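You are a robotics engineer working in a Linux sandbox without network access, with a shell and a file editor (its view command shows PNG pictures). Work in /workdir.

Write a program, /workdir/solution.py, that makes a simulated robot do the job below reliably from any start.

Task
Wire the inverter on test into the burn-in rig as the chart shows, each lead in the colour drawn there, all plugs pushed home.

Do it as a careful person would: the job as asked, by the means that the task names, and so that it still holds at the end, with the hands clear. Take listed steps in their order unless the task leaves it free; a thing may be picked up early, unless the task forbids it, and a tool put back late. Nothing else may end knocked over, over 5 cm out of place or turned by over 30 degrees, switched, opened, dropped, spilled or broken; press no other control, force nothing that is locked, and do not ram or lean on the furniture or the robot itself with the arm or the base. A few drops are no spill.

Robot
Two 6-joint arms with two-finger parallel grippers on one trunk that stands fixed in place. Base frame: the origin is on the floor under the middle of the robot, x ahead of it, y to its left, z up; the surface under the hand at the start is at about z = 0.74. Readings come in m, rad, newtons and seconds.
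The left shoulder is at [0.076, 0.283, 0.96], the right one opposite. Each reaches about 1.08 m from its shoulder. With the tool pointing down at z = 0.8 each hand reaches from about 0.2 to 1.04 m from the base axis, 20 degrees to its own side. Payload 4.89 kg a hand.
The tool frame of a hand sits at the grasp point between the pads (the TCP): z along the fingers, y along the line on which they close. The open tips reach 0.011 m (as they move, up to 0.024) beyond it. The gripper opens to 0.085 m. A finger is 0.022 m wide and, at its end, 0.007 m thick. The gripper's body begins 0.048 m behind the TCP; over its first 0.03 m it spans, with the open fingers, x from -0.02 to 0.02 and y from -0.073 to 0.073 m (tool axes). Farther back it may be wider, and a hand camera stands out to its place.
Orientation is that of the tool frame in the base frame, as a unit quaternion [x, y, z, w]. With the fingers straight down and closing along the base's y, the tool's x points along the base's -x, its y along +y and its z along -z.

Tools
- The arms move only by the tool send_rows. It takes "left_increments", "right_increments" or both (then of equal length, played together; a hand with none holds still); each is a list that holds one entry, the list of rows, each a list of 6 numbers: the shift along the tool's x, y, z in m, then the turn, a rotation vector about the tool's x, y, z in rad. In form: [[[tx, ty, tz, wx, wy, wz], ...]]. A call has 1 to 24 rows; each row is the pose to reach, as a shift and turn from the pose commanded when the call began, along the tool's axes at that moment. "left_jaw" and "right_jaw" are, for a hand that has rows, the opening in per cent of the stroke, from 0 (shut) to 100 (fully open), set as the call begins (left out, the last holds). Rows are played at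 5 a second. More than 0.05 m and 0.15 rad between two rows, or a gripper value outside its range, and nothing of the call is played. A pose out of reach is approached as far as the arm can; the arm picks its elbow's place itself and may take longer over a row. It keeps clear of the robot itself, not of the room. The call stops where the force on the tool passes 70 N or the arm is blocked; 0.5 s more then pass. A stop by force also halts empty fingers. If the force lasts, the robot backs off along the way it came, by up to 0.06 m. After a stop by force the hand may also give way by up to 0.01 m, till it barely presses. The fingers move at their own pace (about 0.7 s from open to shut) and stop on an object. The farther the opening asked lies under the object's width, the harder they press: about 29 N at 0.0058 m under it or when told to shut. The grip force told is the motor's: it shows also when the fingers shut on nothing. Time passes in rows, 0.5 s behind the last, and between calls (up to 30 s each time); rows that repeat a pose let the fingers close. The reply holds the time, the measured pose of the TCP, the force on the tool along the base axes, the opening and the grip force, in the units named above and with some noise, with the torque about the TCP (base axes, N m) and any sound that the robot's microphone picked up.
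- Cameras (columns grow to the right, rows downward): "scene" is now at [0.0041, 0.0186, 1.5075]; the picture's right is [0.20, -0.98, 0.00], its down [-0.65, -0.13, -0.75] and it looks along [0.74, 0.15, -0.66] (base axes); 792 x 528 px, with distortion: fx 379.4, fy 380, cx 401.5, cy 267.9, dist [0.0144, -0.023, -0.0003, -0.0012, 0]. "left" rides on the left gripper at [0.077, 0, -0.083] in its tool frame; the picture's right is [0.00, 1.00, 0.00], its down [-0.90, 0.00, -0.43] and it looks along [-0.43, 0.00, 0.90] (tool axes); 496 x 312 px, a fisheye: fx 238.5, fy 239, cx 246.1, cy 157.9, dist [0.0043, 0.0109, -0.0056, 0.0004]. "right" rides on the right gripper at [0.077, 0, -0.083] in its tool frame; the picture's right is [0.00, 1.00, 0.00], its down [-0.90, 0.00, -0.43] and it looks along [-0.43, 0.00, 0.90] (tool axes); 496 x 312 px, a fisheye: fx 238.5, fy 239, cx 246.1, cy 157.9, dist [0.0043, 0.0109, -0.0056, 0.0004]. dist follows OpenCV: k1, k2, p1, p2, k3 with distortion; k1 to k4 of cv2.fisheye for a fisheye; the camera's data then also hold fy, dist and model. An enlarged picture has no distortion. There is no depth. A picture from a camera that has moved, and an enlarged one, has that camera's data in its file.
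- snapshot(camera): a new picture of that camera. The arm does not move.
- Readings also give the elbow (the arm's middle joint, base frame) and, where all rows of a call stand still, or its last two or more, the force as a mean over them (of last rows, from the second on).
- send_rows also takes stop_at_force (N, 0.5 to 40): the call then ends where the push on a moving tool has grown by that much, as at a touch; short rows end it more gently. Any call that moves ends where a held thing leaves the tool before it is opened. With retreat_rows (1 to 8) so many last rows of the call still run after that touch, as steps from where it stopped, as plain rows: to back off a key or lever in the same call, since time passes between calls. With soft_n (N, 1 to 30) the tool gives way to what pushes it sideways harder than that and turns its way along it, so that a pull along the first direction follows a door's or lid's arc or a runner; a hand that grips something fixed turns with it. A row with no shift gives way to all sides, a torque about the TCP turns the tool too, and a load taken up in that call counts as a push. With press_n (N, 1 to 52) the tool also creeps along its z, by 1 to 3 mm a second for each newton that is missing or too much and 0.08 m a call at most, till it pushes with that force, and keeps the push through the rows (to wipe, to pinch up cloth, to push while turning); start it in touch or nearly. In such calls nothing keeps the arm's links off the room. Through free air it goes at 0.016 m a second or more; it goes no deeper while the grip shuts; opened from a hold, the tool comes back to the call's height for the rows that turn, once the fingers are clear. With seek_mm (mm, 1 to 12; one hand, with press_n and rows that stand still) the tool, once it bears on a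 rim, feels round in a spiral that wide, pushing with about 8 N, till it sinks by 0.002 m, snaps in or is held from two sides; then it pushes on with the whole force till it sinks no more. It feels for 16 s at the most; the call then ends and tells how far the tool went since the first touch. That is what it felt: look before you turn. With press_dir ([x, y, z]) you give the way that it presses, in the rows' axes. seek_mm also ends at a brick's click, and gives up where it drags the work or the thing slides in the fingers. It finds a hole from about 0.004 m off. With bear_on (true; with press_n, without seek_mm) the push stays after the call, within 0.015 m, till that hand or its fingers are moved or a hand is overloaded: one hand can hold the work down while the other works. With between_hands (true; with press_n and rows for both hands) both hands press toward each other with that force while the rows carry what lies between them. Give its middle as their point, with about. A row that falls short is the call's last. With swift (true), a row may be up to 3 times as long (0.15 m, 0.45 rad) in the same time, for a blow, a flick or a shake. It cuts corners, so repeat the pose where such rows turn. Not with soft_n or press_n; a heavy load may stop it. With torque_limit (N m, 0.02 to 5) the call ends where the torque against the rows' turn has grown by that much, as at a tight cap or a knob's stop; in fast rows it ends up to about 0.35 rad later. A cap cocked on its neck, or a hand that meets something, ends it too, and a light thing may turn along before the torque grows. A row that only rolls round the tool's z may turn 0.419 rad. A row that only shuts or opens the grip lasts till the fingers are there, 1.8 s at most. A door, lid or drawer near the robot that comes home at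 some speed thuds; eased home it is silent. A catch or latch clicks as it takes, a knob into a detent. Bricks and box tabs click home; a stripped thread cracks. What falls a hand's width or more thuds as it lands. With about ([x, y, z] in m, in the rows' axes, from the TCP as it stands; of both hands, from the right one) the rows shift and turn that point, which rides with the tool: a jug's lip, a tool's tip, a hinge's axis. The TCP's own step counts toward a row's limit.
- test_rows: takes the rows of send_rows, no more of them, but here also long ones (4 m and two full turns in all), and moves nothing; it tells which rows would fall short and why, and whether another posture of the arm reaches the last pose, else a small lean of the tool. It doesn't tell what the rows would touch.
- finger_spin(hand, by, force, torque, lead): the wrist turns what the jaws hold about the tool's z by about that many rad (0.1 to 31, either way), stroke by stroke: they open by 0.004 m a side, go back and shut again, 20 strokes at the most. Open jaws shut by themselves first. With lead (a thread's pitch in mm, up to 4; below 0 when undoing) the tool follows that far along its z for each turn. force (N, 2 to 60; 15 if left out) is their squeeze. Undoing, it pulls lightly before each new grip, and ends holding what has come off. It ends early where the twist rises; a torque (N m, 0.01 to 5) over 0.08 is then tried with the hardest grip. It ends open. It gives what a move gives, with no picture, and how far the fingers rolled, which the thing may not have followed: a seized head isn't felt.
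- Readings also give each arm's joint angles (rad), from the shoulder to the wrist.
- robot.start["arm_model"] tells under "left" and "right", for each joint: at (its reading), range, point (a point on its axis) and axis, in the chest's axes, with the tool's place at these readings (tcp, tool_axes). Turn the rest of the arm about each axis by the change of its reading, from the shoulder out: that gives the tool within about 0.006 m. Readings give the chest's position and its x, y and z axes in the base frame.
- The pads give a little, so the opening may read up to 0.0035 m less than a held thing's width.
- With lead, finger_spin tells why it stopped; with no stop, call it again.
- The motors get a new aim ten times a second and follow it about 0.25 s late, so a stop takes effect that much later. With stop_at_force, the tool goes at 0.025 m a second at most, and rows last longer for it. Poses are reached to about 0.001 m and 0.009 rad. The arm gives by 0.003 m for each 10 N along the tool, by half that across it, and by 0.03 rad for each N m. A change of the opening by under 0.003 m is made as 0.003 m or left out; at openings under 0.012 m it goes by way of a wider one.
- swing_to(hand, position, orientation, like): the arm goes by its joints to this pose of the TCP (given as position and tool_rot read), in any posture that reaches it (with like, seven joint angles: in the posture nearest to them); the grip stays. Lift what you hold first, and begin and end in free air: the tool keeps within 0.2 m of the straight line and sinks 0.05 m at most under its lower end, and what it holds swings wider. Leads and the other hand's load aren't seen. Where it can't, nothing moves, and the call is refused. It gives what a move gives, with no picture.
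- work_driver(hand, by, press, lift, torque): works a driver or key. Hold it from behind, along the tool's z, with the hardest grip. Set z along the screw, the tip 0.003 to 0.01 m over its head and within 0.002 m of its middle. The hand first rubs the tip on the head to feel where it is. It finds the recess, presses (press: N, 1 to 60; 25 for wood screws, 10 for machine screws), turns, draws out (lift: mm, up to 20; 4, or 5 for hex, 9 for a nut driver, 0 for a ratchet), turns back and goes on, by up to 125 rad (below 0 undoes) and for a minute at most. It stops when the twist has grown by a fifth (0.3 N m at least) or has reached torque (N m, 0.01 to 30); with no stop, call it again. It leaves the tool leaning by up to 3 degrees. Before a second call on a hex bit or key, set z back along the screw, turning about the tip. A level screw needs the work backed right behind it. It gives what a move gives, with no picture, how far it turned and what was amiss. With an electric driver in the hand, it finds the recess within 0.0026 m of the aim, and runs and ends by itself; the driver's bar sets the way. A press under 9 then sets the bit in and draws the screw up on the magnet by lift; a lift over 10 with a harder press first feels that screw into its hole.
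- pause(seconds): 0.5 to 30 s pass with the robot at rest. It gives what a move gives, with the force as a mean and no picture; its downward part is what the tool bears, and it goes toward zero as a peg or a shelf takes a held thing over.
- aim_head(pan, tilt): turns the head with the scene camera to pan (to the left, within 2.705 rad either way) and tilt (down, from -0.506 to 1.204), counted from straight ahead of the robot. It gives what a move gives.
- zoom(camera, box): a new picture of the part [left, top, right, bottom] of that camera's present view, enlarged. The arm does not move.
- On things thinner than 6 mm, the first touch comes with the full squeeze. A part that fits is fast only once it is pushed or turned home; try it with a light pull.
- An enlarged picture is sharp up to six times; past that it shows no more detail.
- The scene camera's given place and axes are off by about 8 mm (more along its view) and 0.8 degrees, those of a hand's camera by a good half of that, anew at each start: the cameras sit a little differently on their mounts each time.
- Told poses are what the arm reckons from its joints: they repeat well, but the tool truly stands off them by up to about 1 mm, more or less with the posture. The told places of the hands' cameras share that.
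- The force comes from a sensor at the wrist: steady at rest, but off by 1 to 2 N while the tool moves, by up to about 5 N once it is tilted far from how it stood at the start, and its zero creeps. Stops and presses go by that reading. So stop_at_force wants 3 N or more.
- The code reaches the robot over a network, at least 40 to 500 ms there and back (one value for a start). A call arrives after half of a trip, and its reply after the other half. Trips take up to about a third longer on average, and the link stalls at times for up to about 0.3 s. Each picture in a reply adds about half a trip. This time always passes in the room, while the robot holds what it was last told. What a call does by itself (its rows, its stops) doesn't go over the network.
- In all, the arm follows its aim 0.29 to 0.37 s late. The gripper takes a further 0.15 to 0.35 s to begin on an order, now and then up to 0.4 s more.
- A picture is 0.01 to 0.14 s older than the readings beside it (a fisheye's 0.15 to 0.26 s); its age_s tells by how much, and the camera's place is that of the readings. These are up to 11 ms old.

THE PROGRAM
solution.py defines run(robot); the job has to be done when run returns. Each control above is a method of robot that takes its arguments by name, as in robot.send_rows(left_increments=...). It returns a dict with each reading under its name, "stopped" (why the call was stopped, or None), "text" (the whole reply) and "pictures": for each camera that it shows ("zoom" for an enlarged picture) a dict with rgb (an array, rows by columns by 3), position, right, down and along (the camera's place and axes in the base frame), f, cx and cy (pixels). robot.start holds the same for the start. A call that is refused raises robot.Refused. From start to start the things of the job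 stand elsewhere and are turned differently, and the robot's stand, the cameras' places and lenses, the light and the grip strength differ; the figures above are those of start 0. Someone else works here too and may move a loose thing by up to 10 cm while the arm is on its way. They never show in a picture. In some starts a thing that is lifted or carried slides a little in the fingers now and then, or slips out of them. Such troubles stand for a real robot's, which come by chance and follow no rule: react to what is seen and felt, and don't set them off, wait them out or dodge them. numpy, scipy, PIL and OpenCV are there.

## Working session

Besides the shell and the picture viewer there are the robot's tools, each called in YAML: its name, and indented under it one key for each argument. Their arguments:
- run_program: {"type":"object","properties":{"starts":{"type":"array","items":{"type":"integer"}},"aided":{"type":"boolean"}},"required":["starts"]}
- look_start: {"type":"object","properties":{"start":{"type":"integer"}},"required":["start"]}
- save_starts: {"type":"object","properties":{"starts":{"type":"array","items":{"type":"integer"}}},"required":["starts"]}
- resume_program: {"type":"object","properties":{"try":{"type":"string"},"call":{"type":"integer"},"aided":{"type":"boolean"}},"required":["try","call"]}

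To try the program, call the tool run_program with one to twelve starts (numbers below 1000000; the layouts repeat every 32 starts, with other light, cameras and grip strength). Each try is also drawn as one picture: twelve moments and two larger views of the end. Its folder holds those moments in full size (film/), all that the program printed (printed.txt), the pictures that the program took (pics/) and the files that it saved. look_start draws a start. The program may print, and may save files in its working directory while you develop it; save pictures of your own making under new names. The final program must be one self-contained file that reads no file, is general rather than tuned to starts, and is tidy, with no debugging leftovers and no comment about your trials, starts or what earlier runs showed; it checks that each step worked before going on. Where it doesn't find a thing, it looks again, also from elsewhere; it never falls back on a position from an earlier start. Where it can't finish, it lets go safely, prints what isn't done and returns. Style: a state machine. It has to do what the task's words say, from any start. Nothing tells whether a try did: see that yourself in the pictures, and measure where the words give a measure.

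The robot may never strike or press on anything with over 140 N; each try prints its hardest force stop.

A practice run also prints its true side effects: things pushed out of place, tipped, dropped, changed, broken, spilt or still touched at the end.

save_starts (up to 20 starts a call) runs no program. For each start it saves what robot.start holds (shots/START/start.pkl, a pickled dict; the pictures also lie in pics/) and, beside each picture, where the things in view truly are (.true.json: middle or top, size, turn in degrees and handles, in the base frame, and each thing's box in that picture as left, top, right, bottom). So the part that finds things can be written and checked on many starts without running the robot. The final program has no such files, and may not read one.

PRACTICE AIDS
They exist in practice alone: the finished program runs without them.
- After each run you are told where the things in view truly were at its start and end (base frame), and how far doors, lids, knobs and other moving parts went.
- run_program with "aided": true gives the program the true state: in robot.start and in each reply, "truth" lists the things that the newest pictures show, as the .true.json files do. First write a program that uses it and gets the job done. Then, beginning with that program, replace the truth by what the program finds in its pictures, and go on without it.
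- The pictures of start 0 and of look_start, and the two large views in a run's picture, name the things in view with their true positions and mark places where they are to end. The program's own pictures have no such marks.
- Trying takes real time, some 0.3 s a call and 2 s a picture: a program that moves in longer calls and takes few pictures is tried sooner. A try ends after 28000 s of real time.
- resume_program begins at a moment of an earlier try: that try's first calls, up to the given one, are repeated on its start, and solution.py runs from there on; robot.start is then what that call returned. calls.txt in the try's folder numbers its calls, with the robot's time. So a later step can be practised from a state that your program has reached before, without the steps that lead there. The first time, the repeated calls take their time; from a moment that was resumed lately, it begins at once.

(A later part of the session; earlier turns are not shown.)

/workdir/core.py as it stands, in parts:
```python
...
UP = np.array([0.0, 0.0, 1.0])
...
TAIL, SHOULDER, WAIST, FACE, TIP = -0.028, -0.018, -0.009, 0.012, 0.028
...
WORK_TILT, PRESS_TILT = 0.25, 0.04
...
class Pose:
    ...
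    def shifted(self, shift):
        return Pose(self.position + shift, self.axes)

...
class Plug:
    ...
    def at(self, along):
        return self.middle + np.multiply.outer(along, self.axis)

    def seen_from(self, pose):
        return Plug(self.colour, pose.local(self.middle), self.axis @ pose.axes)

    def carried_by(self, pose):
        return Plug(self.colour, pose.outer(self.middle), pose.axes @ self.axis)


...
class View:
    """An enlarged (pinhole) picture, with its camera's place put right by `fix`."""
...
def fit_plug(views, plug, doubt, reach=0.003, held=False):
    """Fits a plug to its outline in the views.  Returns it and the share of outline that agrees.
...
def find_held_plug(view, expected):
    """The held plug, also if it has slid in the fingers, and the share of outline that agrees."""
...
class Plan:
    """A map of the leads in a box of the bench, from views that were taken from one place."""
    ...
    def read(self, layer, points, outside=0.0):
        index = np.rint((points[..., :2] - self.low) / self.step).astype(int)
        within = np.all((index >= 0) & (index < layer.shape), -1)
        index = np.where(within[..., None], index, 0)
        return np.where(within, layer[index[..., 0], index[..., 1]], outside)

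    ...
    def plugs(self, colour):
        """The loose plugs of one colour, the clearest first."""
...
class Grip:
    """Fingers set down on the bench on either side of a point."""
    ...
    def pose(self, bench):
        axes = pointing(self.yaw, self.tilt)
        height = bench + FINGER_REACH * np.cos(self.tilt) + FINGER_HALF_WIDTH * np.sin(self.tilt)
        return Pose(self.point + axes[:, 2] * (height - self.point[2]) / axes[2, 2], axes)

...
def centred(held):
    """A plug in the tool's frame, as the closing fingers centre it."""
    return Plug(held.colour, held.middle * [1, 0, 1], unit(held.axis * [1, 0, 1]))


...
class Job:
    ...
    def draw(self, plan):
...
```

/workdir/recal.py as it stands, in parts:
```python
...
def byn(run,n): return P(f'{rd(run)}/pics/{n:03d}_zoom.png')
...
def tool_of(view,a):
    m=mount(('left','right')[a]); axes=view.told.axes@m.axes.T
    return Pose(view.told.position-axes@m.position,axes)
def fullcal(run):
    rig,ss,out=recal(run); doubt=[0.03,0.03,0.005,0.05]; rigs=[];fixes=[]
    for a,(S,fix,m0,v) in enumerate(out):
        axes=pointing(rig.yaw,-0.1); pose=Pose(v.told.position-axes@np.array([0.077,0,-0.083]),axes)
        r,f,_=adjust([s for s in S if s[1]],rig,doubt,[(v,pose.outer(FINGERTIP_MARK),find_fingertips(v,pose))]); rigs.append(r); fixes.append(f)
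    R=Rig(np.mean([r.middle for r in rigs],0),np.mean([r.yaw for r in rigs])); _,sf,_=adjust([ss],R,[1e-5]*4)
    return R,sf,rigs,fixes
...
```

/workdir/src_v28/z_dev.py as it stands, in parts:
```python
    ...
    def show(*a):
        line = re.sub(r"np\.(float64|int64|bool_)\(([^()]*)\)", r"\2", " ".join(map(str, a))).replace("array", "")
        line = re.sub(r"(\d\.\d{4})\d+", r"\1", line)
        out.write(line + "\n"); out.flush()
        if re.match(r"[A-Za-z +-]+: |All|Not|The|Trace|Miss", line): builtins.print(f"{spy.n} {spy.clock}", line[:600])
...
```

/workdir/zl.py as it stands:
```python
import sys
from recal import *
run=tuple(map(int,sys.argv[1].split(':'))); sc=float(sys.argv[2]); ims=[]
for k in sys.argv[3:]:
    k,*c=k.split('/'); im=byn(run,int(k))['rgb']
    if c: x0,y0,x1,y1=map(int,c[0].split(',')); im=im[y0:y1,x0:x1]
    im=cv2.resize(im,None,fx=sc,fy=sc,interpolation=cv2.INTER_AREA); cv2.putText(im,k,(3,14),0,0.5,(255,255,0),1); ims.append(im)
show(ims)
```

View /workdir/v/a.png

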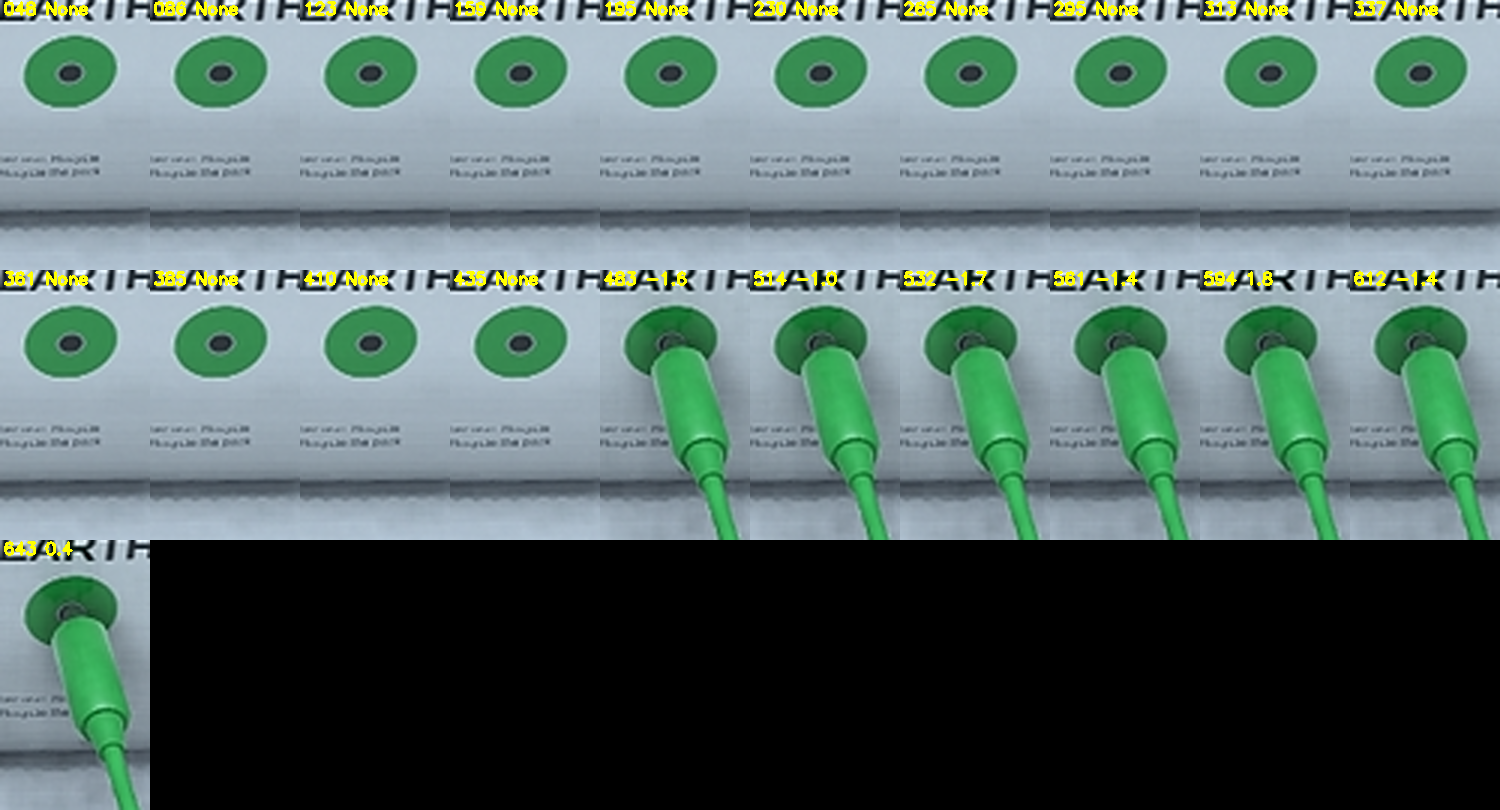

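```bash
cd /workdir && python zl.py 30:88 0.62 313 318 321 329 342 345 353 369 377 402 426 440 443 451 && grep -n "" runs/030_start88/calls.txt | sed -n 385,440p | cut -d: -f2 | tr '\n' ';'
```

```text
385 1019.5 s zoom;386 1019.7 s zoom;387 1019.8 s zoom;388 1026.7 s send_rows;389 1027.7 s pause;390 1027.8 s zoom;391 1032.0 s send_rows;392 1033.0 s pause;393 1033.1 s zoom;394 1036.3 s send_rows;395 1039.2 s send_rows;396 1041.5 s send_rows;397 1042.9 s send_rows;398 1050.5 s send_rows;399 1052.2 s send_rows;400 1053.2 s pause;401 1053.3 s zoom;402 1055.0 s send_rows;403 1056.1 s send_rows;404 1057.2 s send_rows;405 1060.6 s send_rows;406 1072.3 s send_rows;407 1073.7 s send_rows;408 1075.0 s send_rows;409 1076.4 s send_rows;410 1077.9 s send_rows;411 1079.1 s send_rows;412 1080.8 s send_rows;413 1085.0 s send_rows;414 1086.9 s send_rows;415 1088.2 s send_rows;416 1089.6 s send_rows;417 1090.9 s send_rows;418 1092.3 s send_rows;419 1093.6 s send_rows;420 1095.0 s send_rows;421 1096.3 s send_rows;422 1097.7 s send_rows;423 1099.2 s send_rows;424 1100.3 s send_rows;425 1102.7 s send_rows;426 1104.3 s send_rows;427 1105.6 s send_rows;428 1107.3 s send_rows;429 1114.1 s send_rows;430 1135.8 s send_rows;431 1135.8 s zoom;432 1136.0 s zoom;433 1136.1 s zoom;434 1141.9 s send_rows;435 1143.0 s pause;436 1143.0 s zoom;437 1145.3 s send_rows;438 1146.4 s pause;439 1146.4 s zoom;440 1149.5 s send_rows;
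```

View /workdir/v/a.png

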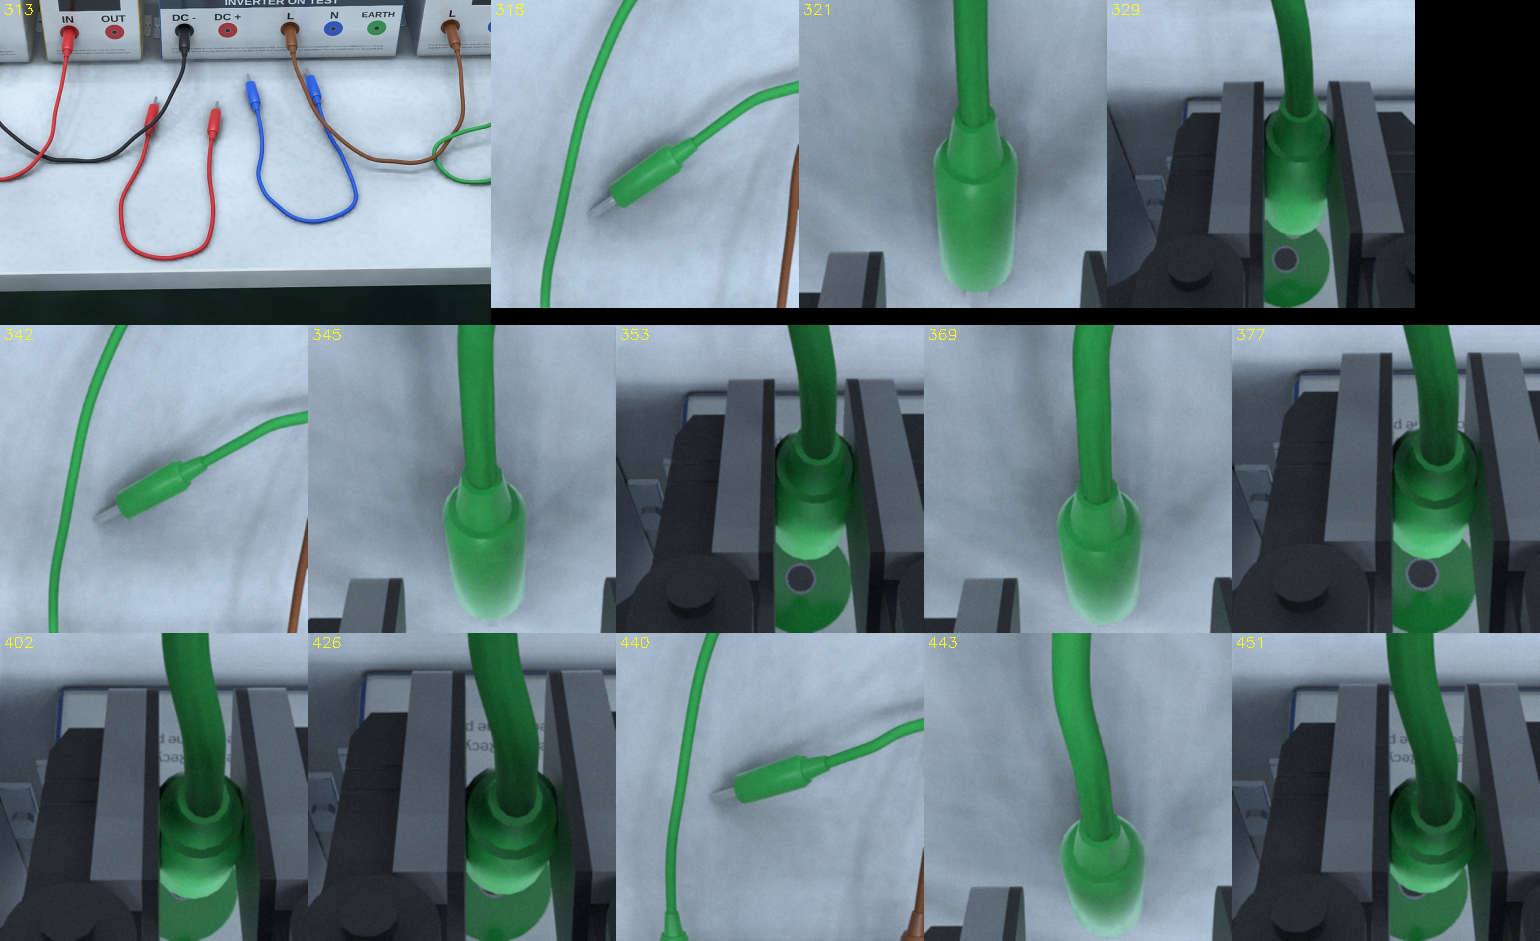

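```bash
cd /workdir && cat > t88b.py <<'EOF'
from recal import *
run=(30,88); R,sf,rigs,fixes=fullcal(run); a=1; rig=rigs[a]; ims=[]
for o,h,m in ((318,321,329),(342,345,353),(366,369,377),(390,393,402),(415,418,426),(440,443,451)):
    ov,hv,av=(View(byn(run,n),fixes[a]) for n in (o,h,m))
    spot=ov.eye-0.26*UP+0.04*rig.inward
    plan=Plan([ov],rig,spot-0.055,spot+0.055,0.0005); p0=plan.plugs('green')[0]
    p0,a0=fit_plug([ov],p0,[0.002,0.002,0.0002,0.1,0.005])
    p1,a1=fit_plug([ov,hv],p0,[0.002,0.002,0.0004,0.05,0.007])
    p2,a2=fit_plug([ov,hv],p0,[0.002,0.002,0.004,0.05,0.2],0.005)
    p3,a3=fit_plug([ov,hv],p2,[0.002,0.002,0.004,0.05,0.2],0.005)
    print(o,p0.middle,round(np.degrees(p0.yaw)),'agree',round(a0,2),round(a1,2),'raised',round(a2,2),round(p2.axis[2],3),p2.middle-p0.middle,'again',round(a3,2),round(p3.axis[2],3),p3.middle-p0.middle)
    plug=p2 if a2>a1+0.15 else p1
    grip=Grip(p0.at(WAIST),p0.yaw,WORK_TILT,0.022); held=centred(plug.seen_from(grip.pose(rig.bench).shifted(0.0005*UP)))
    tool=tool_of(av,a); exp=held.carried_by(tool); f,ag=find_held_plug(av,exp)
    print('   tool tilt',round(np.arcsin(tool.axes[0,2]),3),'found axis',f.axis,round(ag,2))
    ims+= [draw(hv,plug,0.001),draw(av,f,0.001,held=True)]
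show([cv2.resize(i,None,fx=0.8,fy=0.8,interpolation=cv2.INTER_AREA) for i in ims])
EOF
python t88b.py
python - <<'EOF'
import glob,re
tot=sil=0
for f in sorted(glob.glob('/workdir/runs/0[12]*/log.txt')):
    L=open(f).read().split('\n'); st=None; last=None; blocks=[]
    for l in L:
        m=re.match(r'\[(\w+) call (\d+)',l)
        if m: blocks.append([m.group(1),m.group(2),None,[]])
        elif blocks:
            blocks[-1][3].append(l)
            if 'drive' in l: blocks[-1][2]=l
    for i,b in enumerate(blocks):
        if b[0]=='push':
            tot+=1
            if i+1<len(blocks) and blocks[i+1][0]=='press_home':
                d=blocks[i+1][2]
                if d is None or not d.endswith('True'):
                    sil+=1; nxt=[x for bb in blocks[i+2:i+6] for x in bb[3] if x.startswith('filled')][:1]
                    print(f.split('/')[3],b[1],d,nxt)
print(tot,sil)
EOF
```

```text
318 [ 0.7867 -0.3292  0.745 ] -57 agree 0.88 0.64 raised 0.82 -0.248 [-0.0005  0.0003  0.0024] again 0.82 -0.253 [-0.0005  0.0003  0.0023]
held [0.2 1.6 0.8] [ 0.022 -0.008] 0.44 | slid [-0.8  0.7 -1.5] [ 0.001 -0.002] 0.53
   tool tilt 0.482 found axis [ 1.      0.0008 -0.0019] 0.53
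342 [ 0.7912 -0.3308  0.745 ] -63 agree 0.81 0.53 raised 0.76 -0.383 [-0.0009  0.0004  0.0048] again 0.71 -0.363 [-0.001   0.0004  0.0056]
held [-0.3  0.7 -0.2] [-0.001 -0.143] 0.44 | slid [-2.1  0.8  5.3] [0.001 0.156] 0.5
   tool tilt 0.496 found axis [ 0.9897 -0.0008 -0.1435] 0.44
366 [ 0.7937 -0.3308  0.745 ] -66 agree 0.76 0.43 raised 0.74 -0.394 [-0.0008  0.0001  0.006 ] again 0.74 -0.399 [-0.0009  0.0001  0.0064]
held [-0.1  1.1 -0.6] [ 0.003 -0.175] 0.47 | slid [-1.   1.4  3.1] [0.004 0.031] 0.53
   tool tilt 0.499 found axis [ 0.9846  0.0033 -0.1746] 0.47
390 [ 0.7959 -0.3311  0.7451] -69 agree 0.74 0.4 raised 0.62 -0.407 [-0.0005 -0.0002  0.0049] again 0.66 -0.421 [-0.0008 -0.0002  0.0068]
held [0.6 0.9 0.9] [ 0.009 -0.175] 0.5 | slid [-0.9  1.   5.8] [0.01 0.09] 0.56
   tool tilt 0.499 found axis [ 0.9846  0.0086 -0.1749] 0.5
415 [ 0.7972 -0.3314  0.745 ] -72 agree 0.76 0.41 raised 0.57 -0.242 [-0.0002  0.0003  0.0007] again 0.65 -0.445 [-0.0009  0.0002  0.007 ]
held [0.3 0.5 0.7] [0.002 0.012] 0.35 | slid [0.7 1.1 5.1] [0.011 0.086] 0.47
   tool tilt 0.5 found axis [0.9962 0.0107 0.0864] 0.47
440 [ 0.7988 -0.331   0.7451] -74 agree 0.74 0.4 raised 0.56 -0.166 [ 0.     -0.0002  0.0001] again 0.59 -0.455 [-0.0008 -0.0003  0.0076]
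held [ 0.4 -0.1  0.5] [0.007 0.084] 0.32 | slid [-0.8  0.1 16.6] [0.012 0.388] 0.44
   tool tilt 0.5 found axis [0.9218 0.012  0.3876] 0.44
021_start31 227    drive [3.5 0.8 0. ] [-47.3  -1.1   1. ] 0.0076 False ['filled {6: 0.8, 7: 0.7, 8: 0.6, 10: 3.8, 11: 0.5}']
391 1
```

View /workdir/v/a.png

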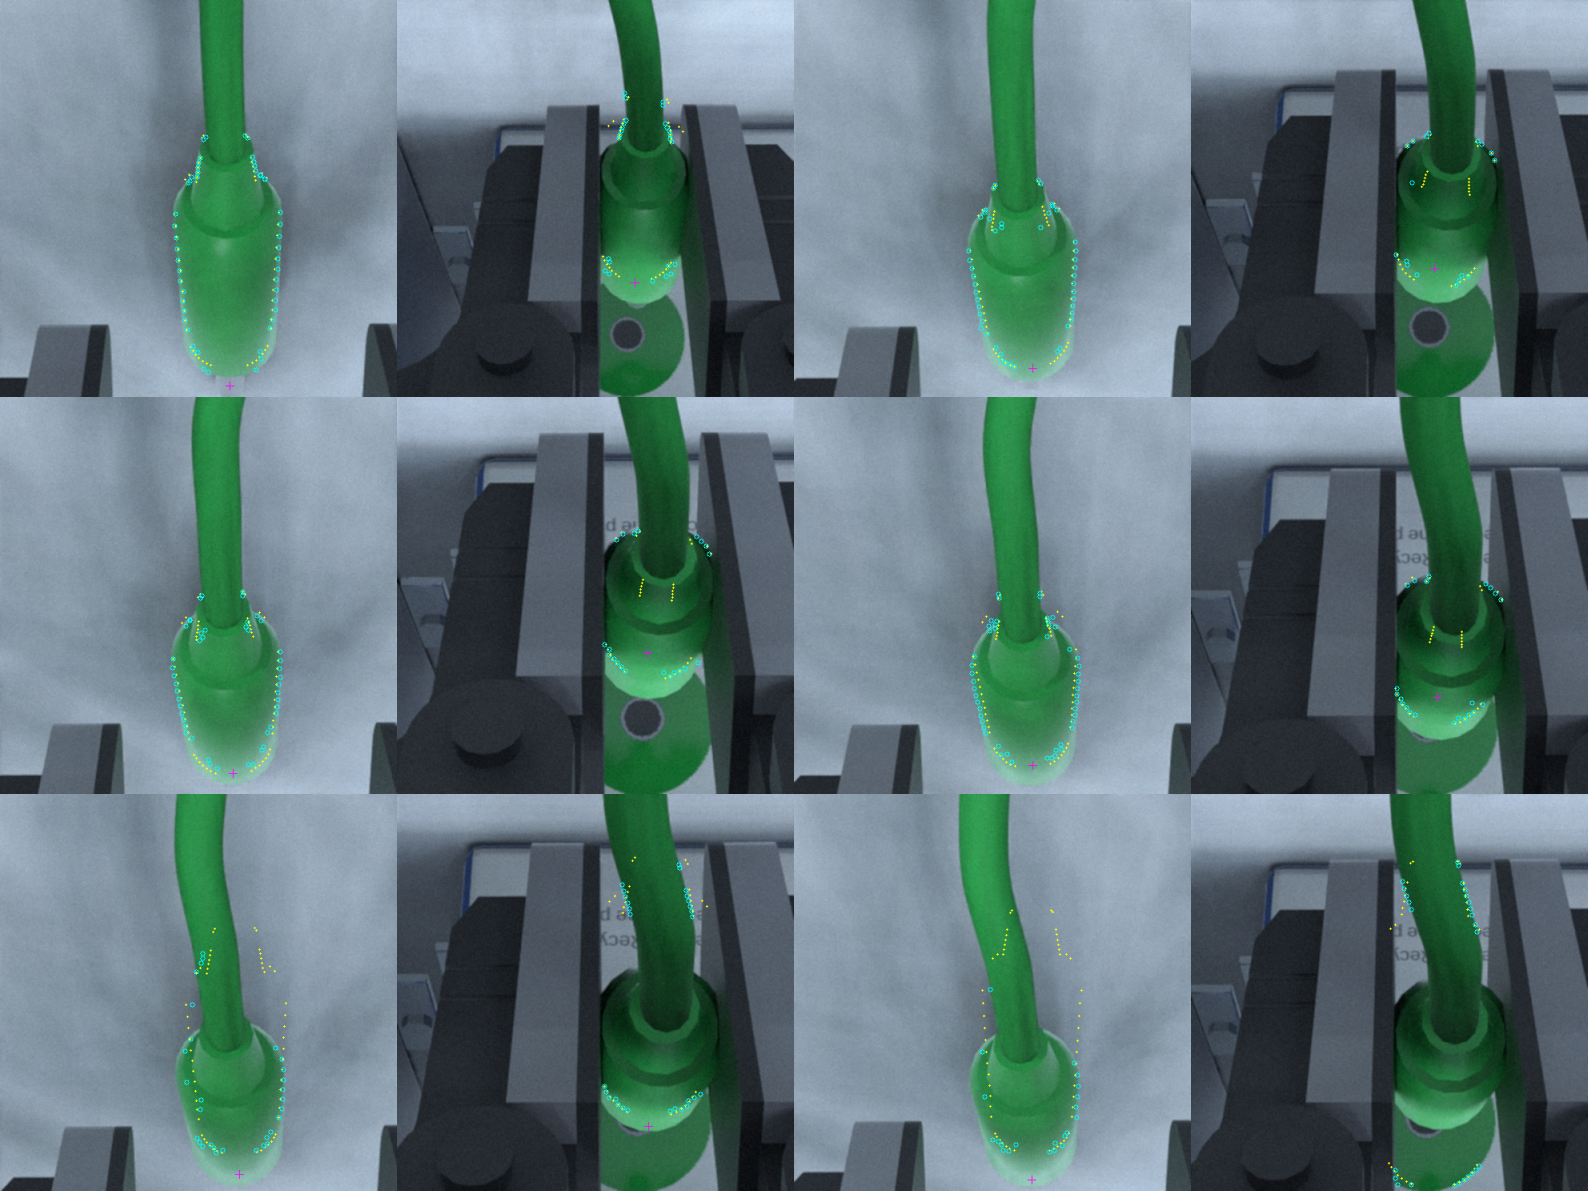

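```bash
cd /workdir && python - <<'EOF'
import glob,re
n=0
for f in sorted(glob.glob('/workdir/runs/0[12]*/log.txt')):
    L=open(f).read().split('\n')
    for k,l in enumerate(L):
        m=re.match(r'hover \[(.*?)\] (\S+) (\S+) raised \[(.*?)\] (\S+) (\S+)',l)
        if m:
            n+=1
            if float(m.group(6))>float(m.group(3))+0.07 or float(m.group(3))<0.6: print(f.split('/')[3],L[k-1][:30],l,'|',[x[:90] for x in L[k:k+9] if x.startswith('held') or ': ' in x][:2])
print(n)
EOF
ls runs/030_start91/pics | grep png | tr '\n' ' '
```

```text
010_start2 [grasp call 86 zoom 28 t 154.7 hover [0.0002 0.0004 0.0003] 0.003 0.61 raised [ 0.0003  0.0004 -0.0005] 0.075 0.72 | []
010_start2 [grasp call 214 zoom 64 t 382. hover [ 0.      0.0001 -0.0002] -0.001 0.74 raised [ 0.0003  0.0002 -0.002 ] 0.025 0.84 | []
010_start3 [grasp call 28 zoom 13 t 42.7  hover [ 0.0005  0.0009 -0.0002] 0.001 0.47 raised [0.0007 0.0009 0.0004] 0.247 0.48 | ['load L: the plug has turned in the fingers']
010_start3 [grasp call 44 zoom 19 t 75.4  hover [ 0.0002  0.0008 -0.0003] -0.001 0.46 raised [0.0006 0.0007 0.0014] 0.136 0.49 | ['inverter L: the plug has turned in the fingers']
010_start3 [grasp call 101 zoom 37 t 183. hover [-0.0004 -0.0007 -0.0001] 0.002 0.53 raised [-0.0004 -0.0007  0.0003] -0.041 0.55 | []
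010_start3 [grasp call 121 zoom 43 t 219. hover [-0.0005 -0.      0.0011] -0.003 0.76 raised [-0.0005  0.0001  0.0017] -0.038 0.86 | []
010_start3 [grasp call 204 zoom 67 t 361. hover [-0.0007  0.0004 -0.0004] 0.003 0.53 raised [-0.0004  0.0007 -0.0011] 0.029 0.58 | []
010_start3 [grasp call 224 zoom 73 t 395. hover [ 0.0005  0.0009 -0.0002] 0.001 0.41 raised [0.0008 0.0009 0.0004] 0.243 0.48 | ['load L: the plug has turned in the fingers']
010_start3 [grasp call 240 zoom 79 t 423. hover [-0.0002  0.0003 -0.0001] 0.0 0.49 raised [0.0001 0.0005 0.0008] 0.085 0.59 | ['load L: the plug has turned in the fingers']
010_start3 [grasp call 293 zoom 100 t 515 hover [0.0003 0.0008 0.0013] 0.002 0.41 raised [0.0003 0.0007 0.0007] 0.128 0.55 | []
016_start4 [grasp call 352 zoom 86 t 688. hover [-0.      0.0005  0.0006] 0.002 0.55 raised [ 0.0004  0.0003 -0.0004] 0.11 0.64 | ['held [-0.2 -0.1 -0.4] [-0.005 -0.016] 0.88 | slid [-0.2 -0.1 -0.5] [-0.005 -0.018] 0.88']
016_start5 [grasp call 111 zoom 32 t 224. hover [-0.0004 -0.0004  0.    ] -0.002 0.59 raised [-0.0005 -0.0003  0.0005] -0.047 0.68 | ['held [0.7 0.3 0.5] [ 0.001 -0.003] 0.91 | slid [0.5 0.3 0.6] [ 0.001 -0.003] 0.91']
016_start5 [grasp call 192 zoom 50 t 388. hover [ 0.      0.0001 -0.0001] -0.001 0.78 raised [-0.      0.0001  0.0002] -0.036 0.88 | ['held [ 0.7 -0.3  0.3] [-0.004 -0.003] 0.88 | slid [ 0.5 -0.3  0.4] [-0.004 -0.006] 0.88']
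016_start6 [grasp call 297 zoom 78 t 548. hover [-0.0008 -0.0007 -0.0004] -0.006 0.58 raised [-0.001  -0.0004  0.0005] -0.073 0.52 | ['held [ 0.   0.4 -0.4] [ 0.002 -0.023] 0.97 | slid [-0.   0.4 -0.5] [ 0.002 -0.027] 0.94']
016_start7 [grasp call 99 zoom 27 t 163.3 hover [-0.0004 -0.0004  0.0004] 0.002 0.59 raised [-0.0004 -0.0004  0.0005] 0.003 0.62 | ['held [0.4 0.2 0.1] [-0.008 -0.004] 0.88 | slid [0.2 0.2 0.2] [-0.008 -0.006] 0.88']
017_start10 [grasp call 152 zoom 39 t 275. hover [0.0001 0.0004 0.    ] -0.002 0.59 raised [-0.0003  0.0004  0.0003] -0.04 0.57 | ['held [-0.  -0.8  0.1] [-0.006  0.   ] 0.91 | slid [-0.2 -0.8  0.2] [-0.007  0.001] 0.91']
017_start10 [grasp call 181 zoom 45 t 328. hover [-0.0009  0.0004 -0.0002] 0.001 0.53 raised [-0.0009  0.0002  0.0009] -0.101 0.61 | ['held [ 0.3 -0.3  0.1] [-0.006 -0.007] 0.94 | slid [ 0.2 -0.4  0.2] [-0.006 -0.008] 0.94']
017_start10 [grasp call 298 zoom 74 t 545. hover [-0.0008 -0.0001  0.0001] -0.002 0.54 raised [-0.0009  0.0001  0.0008] -0.057 0.61 | ['held [0.1 0.3 0. ] [-0.006 -0.   ] 0.88 | slid [0.1 0.3 0. ] [-0.006 -0.002] 0.88']
017_start13 [grasp call 124 zoom 33 t 216. hover [-0.0001  0.0006  0.0003] 0.003 0.59 raised [-0.0002  0.0006  0.0004] 0.007 0.6 | ['held [ 0.4  0.  -0. ] [-0.001 -0.007] 0.94 | slid [ 0.3  0.  -0. ] [-0.001 -0.011] 0.94']
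017_start13 [grasp call 229 zoom 57 t 407. hover [-0.0005  0.0004  0.0002] 0.001 0.59 raised [-0.0006  0.0003  0.0003] -0.001 0.6 | ['held [ 0.1  0.3 -0. ] [-0.005 -0.005] 0.94 | slid [ 0.1  0.3 -0. ] [-0.005 -0.006] 0.94']
017_start13 [grasp call 337 zoom 85 t 605. hover [0.0001 0.0007 0.0005] 0.003 0.57 raised [0.0001 0.0007 0.0005] 0.012 0.6 | ['held [-0.1 -0.2 -0.3] [-0.006 -0.006] 0.88 | slid [-0.  -0.2 -0.4] [-0.006 -0.008] 0.91']
017_start13 [grasp call 414 zoom 106 t 762 hover [ 0.0004 -0.0002  0.001 ] 0.003 0.58 raised [0.0006 0.0001 0.0006] 0.104 0.66 | ['held [-0.5 -0.1 -0.7] [-0.013 -0.011] 0.88 | slid [-0.4 -0.1 -0.9] [-0.013 -0.014] 0.88']
017_start14 [grasp call 45 zoom 15 t 72.1  hover [-0.0003 -0.0007 -0.0003] 0.003 0.59 raised [-0.0001 -0.0008 -0.0005] 0.013 0.59 | ['held [ 0.   0.  -0.1] [ 0.007 -0.003] 0.88 | slid [ 0.1  0.  -0.1] [ 0.007 -0.004] 0.82']
017_start14 [grasp call 97 zoom 27 t 172.3 hover [-0.0003 -0.0006 -0.0005] 0.003 0.59 raised [-0.     -0.0007 -0.0009] 0.019 0.61 | ['held [ 0.2 -0.   0.1] [0.012 0.001] 0.94 | slid [ 0.2 -0.   0.1] [0.012 0.   ] 0.94']
017_start14 [grasp call 307 zoom 75 t 557. hover [ 0.0002 -0.0003 -0.0004] -0.001 0.6 raised [-0.0003 -0.0004  0.0005] -0.095 0.68 | ['held [ 0.8 -0.3 -0.6] [ 0.011 -0.034] 0.82 | slid [ 0.5 -0.3 -1.9] [ 0.011 -0.087] 0.85']
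017_start14 [grasp call 352 zoom 86 t 639. hover [-0.0002  0.0001  0.0001] -0.001 0.46 raised [-0.0004  0.0001  0.0009] -0.04 0.56 | ['held [ 0.3 -0.2  0.4] [0.006 0.007] 0.94 | slid [ 0.2 -0.2  0.5] [0.006 0.008] 0.94']
017_start15 [grasp call 45 zoom 15 t 68.4  hover [-0.0001  0.0006  0.0007] -0.001 0.59 raised [-0.0005  0.0004  0.0013] -0.04 0.64 | ['held [ 0.2  0.3 -0.4] [ 0.001 -0.017] 0.94 | slid [ 0.   0.3 -0.5] [ 0.001 -0.022] 0.94']
017_start15 [grasp call 181 zoom 45 t 307. hover [0.0001 0.0002 0.0011] 0.002 0.55 raised [-0.0009  0.0006  0.0033] -0.103 0.45 | ['held [-0.1  0.4 -0.3] [ 0.01  -0.008] 0.38 | slid [ 0.7  0.7 -4.4] [ 0.002 -0.172] 0.44', 'inverter EARTH: the plug has turned in the fingers']
017_start15 [grasp call 200 zoom 51 t 343. hover [-0.      0.0001  0.0006] 0.001 0.68 raised [-0.0008 -0.0001  0.0034] -0.207 0.85 | ['held [-0.6  0.1 -0.5] [ 0.002 -0.001] 0.47 | slid [-2.  -0.   2.6] [-0.004  0.147] 0.94']
017_start15 [grasp call 226 zoom 57 t 390. hover [0.0002 0.0006 0.0005] 0.001 0.52 raised [-0.0001  0.0006  0.0009] -0.001 0.53 | ['    232 STOPPED stopped in row 12 (right hand): the force on the tool passed its limit at ', 'held [0.  0.3 0.4] [-0.071 -0.01 ] 0.79 | slid [0.  0.3 0.6] [-0.07  -0.006] 0.85']
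017_start15     256 STOPPED stopped in row hover [ 0.0001  0.0001 -0.0001] 0.001 0.86 raised [ 0.0021  0.0008 -0.0034] 0.047 0.96 | ['held [0.7 0.2 0.3] [ 0.002 -0.009] 0.94 | slid [0.6 0.2 0.3] [ 0.003 -0.011] 0.94']
017_start16 [grasp call 274 zoom 68 t 491. hover [0.     0.0003 0.0001] 0.003 0.79 raised [ 0.0003  0.0001 -0.0004] 0.052 0.88 | ['held [-0.3 -0.  -0.2] [-0.011  0.005] 1.0 | slid [-0.3 -0.  -0.2] [-0.011  0.006] 1.0']
017_start18 [grasp call 347 zoom 85 t 575. hover [-0.     -0.0004  0.0005] 0.001 0.6 raised [ 0.0002 -0.0004 -0.0001] 0.081 0.69 | ['held [0.4 0.4 0.3] [ 0.005 -0.005] 0.94 | slid [0.3 0.5 0.4] [ 0.006 -0.005] 0.91']
017_start19 [grasp call 266 zoom 68 t 506. hover [-0.0001  0.0001  0.0004] 0.002 0.75 raised [0.0001 0.0002 0.0006] 0.059 0.85 | ['held [0.1 0.2 0.3] [-0.004  0.013] 0.91 | slid [0.1 0.2 0.3] [-0.004  0.013] 0.91']
017_start8 [grasp call 99 zoom 27 t 187.4 hover [ 0.      0.0001 -0.0004] 0.001 0.76 raised [ 0.0006  0.     -0.0029] -0.009 0.89 | ['held [-0.3  0.   0.1] [-0.001  0.008] 0.76 | slid [-0.1  0.   0.1] [-0.001  0.011] 0.76']
017_start8 [grasp call 154 zoom 39 t 294. hover [ 0.0001 -0.     -0.0006] 0.001 0.82 raised [ 0.0003  0.     -0.0013] 0.033 0.95 | ['held [-0.3  0.2 -0. ] [0.003 0.006] 0.85 | slid [-0.2  0.2 -0.1] [0.003 0.007] 0.88']
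017_start8 [grasp call 259 zoom 63 t 501. hover [-0.0001  0.0001 -0.0001] 0.0 0.54 raised [ 0.0001  0.0005 -0.0015] 0.028 0.56 | ['held [-0.7  0.  -0.4] [-0.006 -0.001] 0.85 | slid [-0.5  0.  -0.6] [-0.005  0.   ] 0.94']
017_start8 [grasp call 325 zoom 80 t 639. hover [-0.  0.  0.] 0.001 0.48 raised [-0.0015  0.0003  0.0083] 0.121 0.6 | ['held [ 0.1 -0.3  0.4] [0.001 0.009] 0.91 | slid [ 0.2 -0.3  0.4] [0.001 0.009] 0.94']
017_start8 [grasp call 352 zoom 86 t 695. hover [ 0.0001 -0.      0.0001] -0.001 0.57 raised [0.0004 0.0001 0.0001] 0.085 0.69 | ['held [-0.3 -0.3 -0. ] [0.    0.005] 0.91 | slid [-0.3 -0.3  0.1] [-0.     0.008] 0.91']
017_start9 [grasp call 97 zoom 27 t 164.1 hover [-0.      0.0006  0.0006] 0.003 0.58 raised [-0.0004  0.0005  0.001 ] 0.001 0.61 | ['held [ 0.5 -0.2  0.2] [-0.004 -0.002] 1.0 | slid [ 0.4 -0.2  0.3] [-0.004 -0.004] 0.94']
017_start9 [grasp call 207 zoom 51 t 353. hover [-0.0002 -0.0001  0.0007] 0.0 0.74 raised [-0.0003 -0.0003  0.0017] 0.005 0.88 | ['held [ 0.7 -0.2  0.2] [-0.003 -0.016] 0.94 | slid [ 0.6 -0.2  0.2] [-0.003 -0.018] 0.94']
017_start9 [grasp call 234 zoom 57 t 398. hover [0.0007 0.0006 0.0009] 0.004 0.55 raised [ 0.0009  0.0003 -0.0004] 0.148 0.55 | ['held [ 0.  -0.1  0.2] [-0.001  0.004] 1.0 | slid [ 0.  -0.1  0.2] [-0.001  0.004] 1.0']
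017_start9 [grasp call 275 zoom 68 t 469. hover [-0.0001  0.0001 -0.    ] 0.001 0.5 raised [-0.0006  0.0001  0.0022] 0.075 0.53 | ['held [0.3 0.2 0.2] [-0.002 -0.002] 0.79 | slid [-0.   0.3  0.3] [-0.002 -0.004] 0.88']
017_start9 [grasp call 301 zoom 74 t 513. hover [0.0001 0.0007 0.0012] 0.004 0.56 raised [0.0004 0.0005 0.0002] 0.124 0.6 | ['held [ 0.1 -0.5 -0.3] [-0.008 -0.01 ] 0.94 | slid [ 0.  -0.5 -0.3] [-0.008 -0.013] 0.91']
021_start20 [grasp call 168 zoom 44 t 331. hover [0.0002 0.0006 0.0007] 0.002 0.58 raised [-0.0002  0.0007  0.0012] -0.007 0.6 | ['held [-0.1 -0.3 -0.3] [ 0.001 -0.007] 0.94 | slid [-0.1 -0.3 -0.3] [ 0.001 -0.009] 0.94']
021_start22 [grasp call 71 zoom 21 t 117.6 hover [-0.0007  0.0001 -0.0008] 0.002 0.55 raised [-0.0007 -0.     -0.0001] -0.075 0.62 | ['held [ 0.4 -0.3  0.4] [ 0.003 -0.   ] 0.94 | slid [ 0.3 -0.3  0.5] [ 0.003 -0.   ] 0.94']
021_start22 [grasp call 312 zoom 74 t 541. hover [-0.     -0.0001 -0.    ] -0.001 0.67 raised [-0.0006  0.0001  0.003 ] -0.245 0.78 | ['    319 STOPPED stopped in row 3 (left hand): the held thing left the tool; the commanded ', 'inverter DC-: the plug slipped out of the fingers']
021_start22 [grasp call 328 zoom 79 t 568. hover [-0.     -0.0001 -0.0001] -0.001 0.66 raised [-0.0006  0.0002  0.003 ] -0.254 0.91 | ['held [-0.2 -0.1  0.3] [-0.002  0.004] 0.38 | slid [-3.5 -0.8 23.5] [-0.019  0.516] 0.5', 'inverter DC-: the plug has turned in the fingers']
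021_start22 [grasp call 349 zoom 85 t 632. hover [-0.0001 -0.      0.0002] -0.0 0.66 raised [-0.0007  0.0002  0.0036] -0.269 0.8 | ['held [-0.2 -0.5 -0.2] [-0.01  -0.002] 0.38 | slid [ 1.2 -0.4 -5.5] [-0.005 -0.229] 0.47', 'inverter DC-: the plug has turned in the fingers']
021_start22 [grasp call 370 zoom 91 t 697. hover [-0.     -0.0001  0.0005] 0.0 0.66 raised [-0.0007  0.0001  0.0043] -0.284 0.81 | ['held [-0.5 -0.4 -0.1] [-0.001 -0.019] 0.5 | slid [-2.6 -0.5 21.5] [-0.004  0.455] 0.56']
021_start23 [grasp call 71 zoom 21 t 117.0 hover [-0.0006  0.0002  0.0005] 0.0 0.58 raised [-0.0006 -0.0001  0.0014] -0.06 0.67 | ['held [-0.4  0.3 -0.3] [ 0.009 -0.001] 1.0 | slid [-0.4  0.3 -0.3] [ 0.009 -0.002] 1.0']
021_start23 [grasp call 292 zoom 69 t 509. hover [-0.0002 -0.      0.0002] -0.002 0.51 raised [-0.0005  0.0002  0.0001] -0.076 0.58 | ['held [-0.2 -0.2 -0. ] [-0.005 -0.004] 0.91 | slid [-0.2 -0.2  0. ] [-0.005 -0.004] 0.91']
021_start24 [grasp call 254 zoom 62 t 505. hover [-0.      0.0001 -0.0001] -0.001 0.53 raised [-0.0006  0.0002  0.0031] -0.265 0.62 | ['held [-0.1  0.2 -0.5] [ 0.014 -0.013] 0.47 | slid [ 1.1  0.2 -4.9] [ 0.011 -0.204] 0.62']
021_start25 [grasp call 238 zoom 57 t 428. hover [-0.0003  0.      0.0004] -0.004 0.73 raised [-0.0004  0.0001  0.0009] -0.043 0.83 | ['held [ 0.7  0.  -0.3] [ 0.005 -0.023] 0.88 | slid [ 0.4  0.  -0.4] [ 0.005 -0.035] 0.88']
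021_start28 [grasp call 236 zoom 57 t 429. hover [-0.      0.0001  0.0003] -0.002 0.67 raised [-0.      0.0003  0.0001] -0.13 0.78 | ['held [0.2 0.1 0.3] [-0.013  0.002] 0.68 | slid [ 0.8  0.2 -2. ] [-0.011 -0.103] 0.91']
021_start30 [grasp call 311 zoom 75 t 606. hover [-0.     -0.0002 -0.0001] -0.001 0.69 raised [-0.0002 -0.0002  0.0002] -0.034 0.78 | ['held [0.  0.1 0.5] [-0.006  0.011] 0.94 | slid [-0.1  0.1  0.6] [-0.006  0.013] 0.94']
021_start31 [grasp call 188 zoom 49 t 411. hover [-0.0004  0.0002  0.0002] -0.001 0.66 raised [-0.0004  0.0001  0.0005] -0.028 0.77 | ['held [-0.1  0.5 -0. ] [ 0.006 -0.004] 0.94 | slid [-0.1  0.5 -0. ] [ 0.007 -0.004] 0.94']
021_start31 [grasp call 655 zoom 146 t 134 hover [-0.0004  0.      0.0004] -0.0 0.64 raised [-0.0004 -0.0001  0.0014] -0.066 0.77 | ['held [-0.6 -0.  -0.2] [-0.003  0.004] 0.97 | slid [-0.4 -0.1 -0.3] [-0.003  0.006] 0.97']
022_start31 [grasp call 146 zoom 34 t 728. hover [-0.0001  0.      0.0002] -0.001 0.75 raised [-0.0007 -0.0002  0.003 ] -0.234 0.83 | ['held [-0.1  0.1  0. ] [0.004 0.002] 0.44 | slid [ 1.1  0.  -4.3] [ 0.005 -0.174] 0.59']
023_start31 [grasp call 268 zoom 64 t 1128 hover [-0.0001  0.0001 -0.    ] -0.003 0.65 raised [-0.0004 -0.0001  0.0009] -0.091 0.78 | ['held [ 0.2  0.2 -0.6] [-0.002 -0.025] 0.97 | slid [ 0.2  0.1 -0.9] [-0.004 -0.037] 0.91']
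025_start36 [grasp call 45 zoom 15 t 63.7  hover [-0.0001  0.0006 -0.0009] 0.0 0.53 raised [ 0.0004  0.0005 -0.0023] 0.082 0.6 | ['held [0.3 0.2 0.3] [-0.007  0.002] 0.06 | slid [ 5.2  0.4 18.6] [-0.009  0.28 ] 0.21', 'supply -: the plug has turned in the fingers']
025_start36 [grasp call 66 zoom 21 t 134.7 hover [0.0002 0.0008 0.0002] 0.004 0.52 raised [ 0.0006  0.0006 -0.0012] 0.139 0.55 | ['inverter DC-: the fingers came down on something']
025_start36 [grasp call 109 zoom 32 t 236. hover [-0.0002  0.      0.0005] -0.002 0.85 raised [-0.0003 -0.      0.0011] -0.044 0.93 | ['held [ 0.4  0.7 -0.5] [ 0.005 -0.022] 0.94 | slid [ 0.2  0.7 -0.7] [ 0.005 -0.033] 0.91']
029_start68 [grasp call 52 zoom 17 t 945.8 hover [0.     0.0001 0.0001] 0.0 0.53 raised [-0.0005 -0.0003  0.0032] -0.149 0.66 | ['held [ 0.2 -0.1  0.3] [-0.002  0.003] 0.26 | slid [ 1.5 -0.1 -4.1] [ 0.004 -0.187] 0.56']
412
000_left.png 000_right.png 000_scene.png 005_scene.png 006_zoom.png 010_zoom.png 014_zoom.png 017_zoom.png 021_zoom.png 026_zoom.png 031_zoom.png 035_zoom.png 038_zoom.png 042_zoom.png 047_zoom.png 049_zoom.png 050_zoom.png 052_zoom.png 056_zoom.png 060_zoom.png 068_zoom.png 090_zoom.png 091_zoom.png 092_zoom.png 096_zoom.png 099_zoom.png 107_zoom.png 127_zoom.png 128_zoom.png 129_zoom.png 132_zoom.png 136_zoom.png 143_zoom.png 161_zoom.png 162_zoom.png 163_zoom.png 166_zoom.png 169_zoom.png 176_zoom.png 194_zoom.png 195_zoom.png 196_zoom.png 199_zoom.png 202_zoom.png 209_zoom.png 227_zoom.png 228_zoom.png 229_zoom.png 232_zoom.png 235_zoom.png 242_zoom.png 261_zoom.png 262_zoom.png 263_zoom.png 266_zoom.png 269_zoom.png 275_zoom.png 291_zoom.png 292_zoom.png 293_zoom.png 296_zoom.png 299_zoom.png 309_zoom.png 310_zoom.png 311_zoom.png 314_zoom.png 317_zoom.png 324_zoom.png 343_zoom.png 344_zoom.png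 345_zoom.png 348_zoom.png 351_zoom.png 358_zoom.png 374_zoom.png 375_zoom.png 376_zoom.png 379_zoom.png 383_zoom.png 393_zoom.png 394_zoom.png 395_zoom.png 399_zoom.png 403_zoom.png 413_zoom.png 414_zoom.png 415_zoom.png 418_zoom.png 422_zoom.png 430_zoom.png 431_zoom.png 432_zoom.png 435_zoom.png 439_zoom.png 449_zoom.png 450_zoom.png 451_zoom.png 454_zoom.png 458_zoom.png 468_zoom.png 469_zoom.png 470_zoom.png 473_zoom.png 477_zoom.png 487_zoom.png 488_zoom.png 489_zoom.png 492_zoom.png 496_zoom.png 506_zoom.png 507_zoom.png 508_zoom.png 511_zoom.png 514_zoom.png 523_zoom.png 524_zoom.png 525_zoom.png 529_zoom.png 532_zoom.png 539_zoom.png 556_zoom.png 557_zoom.png 558_zoom.png 561_zoom.png 564_zoom.png 570_zoom.png 586_zoom.png 587_zoom.png 588_zoom.png 591_zoom.png 595_zoom.png 604_zoom.png 605_zoom.png 606_zoom.png 609_zoom.png 612_zoom.png 618_zoom.png 635_zoom.png 636_zoom.png 637_zoom.png 
```

```bash
cd /workdir && python zl.py 30:91 0.64 379 383 399 403 418 422 435 439 454 458 473 477 492 496 511 514 529 532 && cat runs/030_start91/pics/379_zoom.json | cut -c1-600; python - <<'EOF'
import glob,re,numpy as np
A=[]
for f in sorted(glob.glob('/workdir/runs/0[12]*/log.txt')):
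    if int(f.split('/')[3][:3])<16 or '025' in f: continue
    L=open(f).read().split('\n')
    for k,l in enumerate(L):
        m=re.match(r'held \[(.*?)\] \[(.*?)\] (\S+) \| slid \[(.*?)\] \[(.*?)\] (\S+)',l)
        if m:
            a,b=float(m.group(3)),float(m.group(6)); g=b if b>a+0.08 else a; A.append(g)
            if g<0.72: print(f.split('/')[3],l,[x[:60] for x in L[k+1:k+6] if x.startswith(('enter','SEEK')) or ': ' in x])
print(len(A),np.percentile(A,[1,2,5,10,50]))
EOF
```

```text
{"position": [0.696, 0.0113, 1.0046], "right": [0.0024, 1.0, -0.0032], "down": [0.8548, -0.0005, 0.519], "along": [0.519, -0.004, -0.8548], "f": 887.5, "cx": 246.1, "cy": 660.6, "age_s": 0.193}
017_start12 held [-0.1 -0.5 -0.1] [-0.008 -0.011] 0.71 | slid [-0.1 -0.7 -0.3] [-0.01  -0.015] 0.74 ['enter 0.0083 [-5.1  0.7  0.1] False']
017_start12 held [-0.4  0.1 -0.4] [ 0.006 -0.003] 0.65 | slid [-0.4 -1.2 -2. ] [-0.019 -0.035] 0.65 ['enter -0.0002 [-0.6  1.1  0.5] True', '    393 STOPPED stopped in row 3 (right hand): it sank and b', 'SEEK [ 0.0111  0.0001 -0.0028] [-1.   0.3  0.8] False']
017_start15 held [-0.1  0.4 -0.3] [ 0.01  -0.008] 0.38 | slid [ 0.7  0.7 -4.4] [ 0.002 -0.172] 0.44 ['inverter EARTH: the plug has turned in the fingers', 'filled {0: 0.6, 2: 1.5, 6: 0.6, 9: -0.2, 11: 0.5}']
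017_start15 held [-0.7  0.1  0.2] [ 0.054 -0.05 ] 0.29 | slid [ 0.  -0.6  7.6] [0.044 0.135] 0.65 ['load N: the plug has turned in the fingers', '    249 STOPPED stopped in row 6 (right hand): the force on ']
021_start22 held [-0.2 -0.1  0.3] [-0.002  0.004] 0.38 | slid [-3.5 -0.8 23.5] [-0.019  0.516] 0.5 ['inverter DC-: the plug has turned in the fingers', 'filled {1: 0.3, 3: 0.5, 5: 0.5, 6: 0.2, 7: 0.3, 8: 0.5, 9: 0']
021_start22 held [-0.2 -0.5 -0.2] [-0.01  -0.002] 0.38 | slid [ 1.2 -0.4 -5.5] [-0.005 -0.229] 0.47 ['inverter DC-: the plug has turned in the fingers', 'filled {1: 0.3, 3: 0.5, 5: 0.4, 6: 0.3, 7: 0.4, 8: 0.4, 9: 0']
021_start22 held [-0.5 -0.4 -0.1] [-0.001 -0.019] 0.5 | slid [-2.6 -0.5 21.5] [-0.004  0.455] 0.56 ['enter 0.0086 [-4.3  0.8  0.8] False']
021_start24 held [-0.1  0.2 -0.5] [ 0.014 -0.013] 0.47 | slid [ 1.1  0.2 -4.9] [ 0.011 -0.204] 0.62 ['enter 0.0091 [-5.2 -0.3 -0.8] False']
022_start31 held [-0.1  0.1  0. ] [0.004 0.002] 0.44 | slid [ 1.1  0.  -4.3] [ 0.005 -0.174] 0.59 ['enter 0.0092 [-4.6  0.7  0.7] False']
029_start68 held [ 0.2 -0.1  0.3] [-0.002  0.003] 0.26 | slid [ 1.5 -0.1 -4.1] [ 0.004 -0.187] 0.56 ['enter 0.0089 [-4.4  0.2 -0.1] False']
360 [0.5354 0.65   0.7885 0.85   0.94  ]
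```

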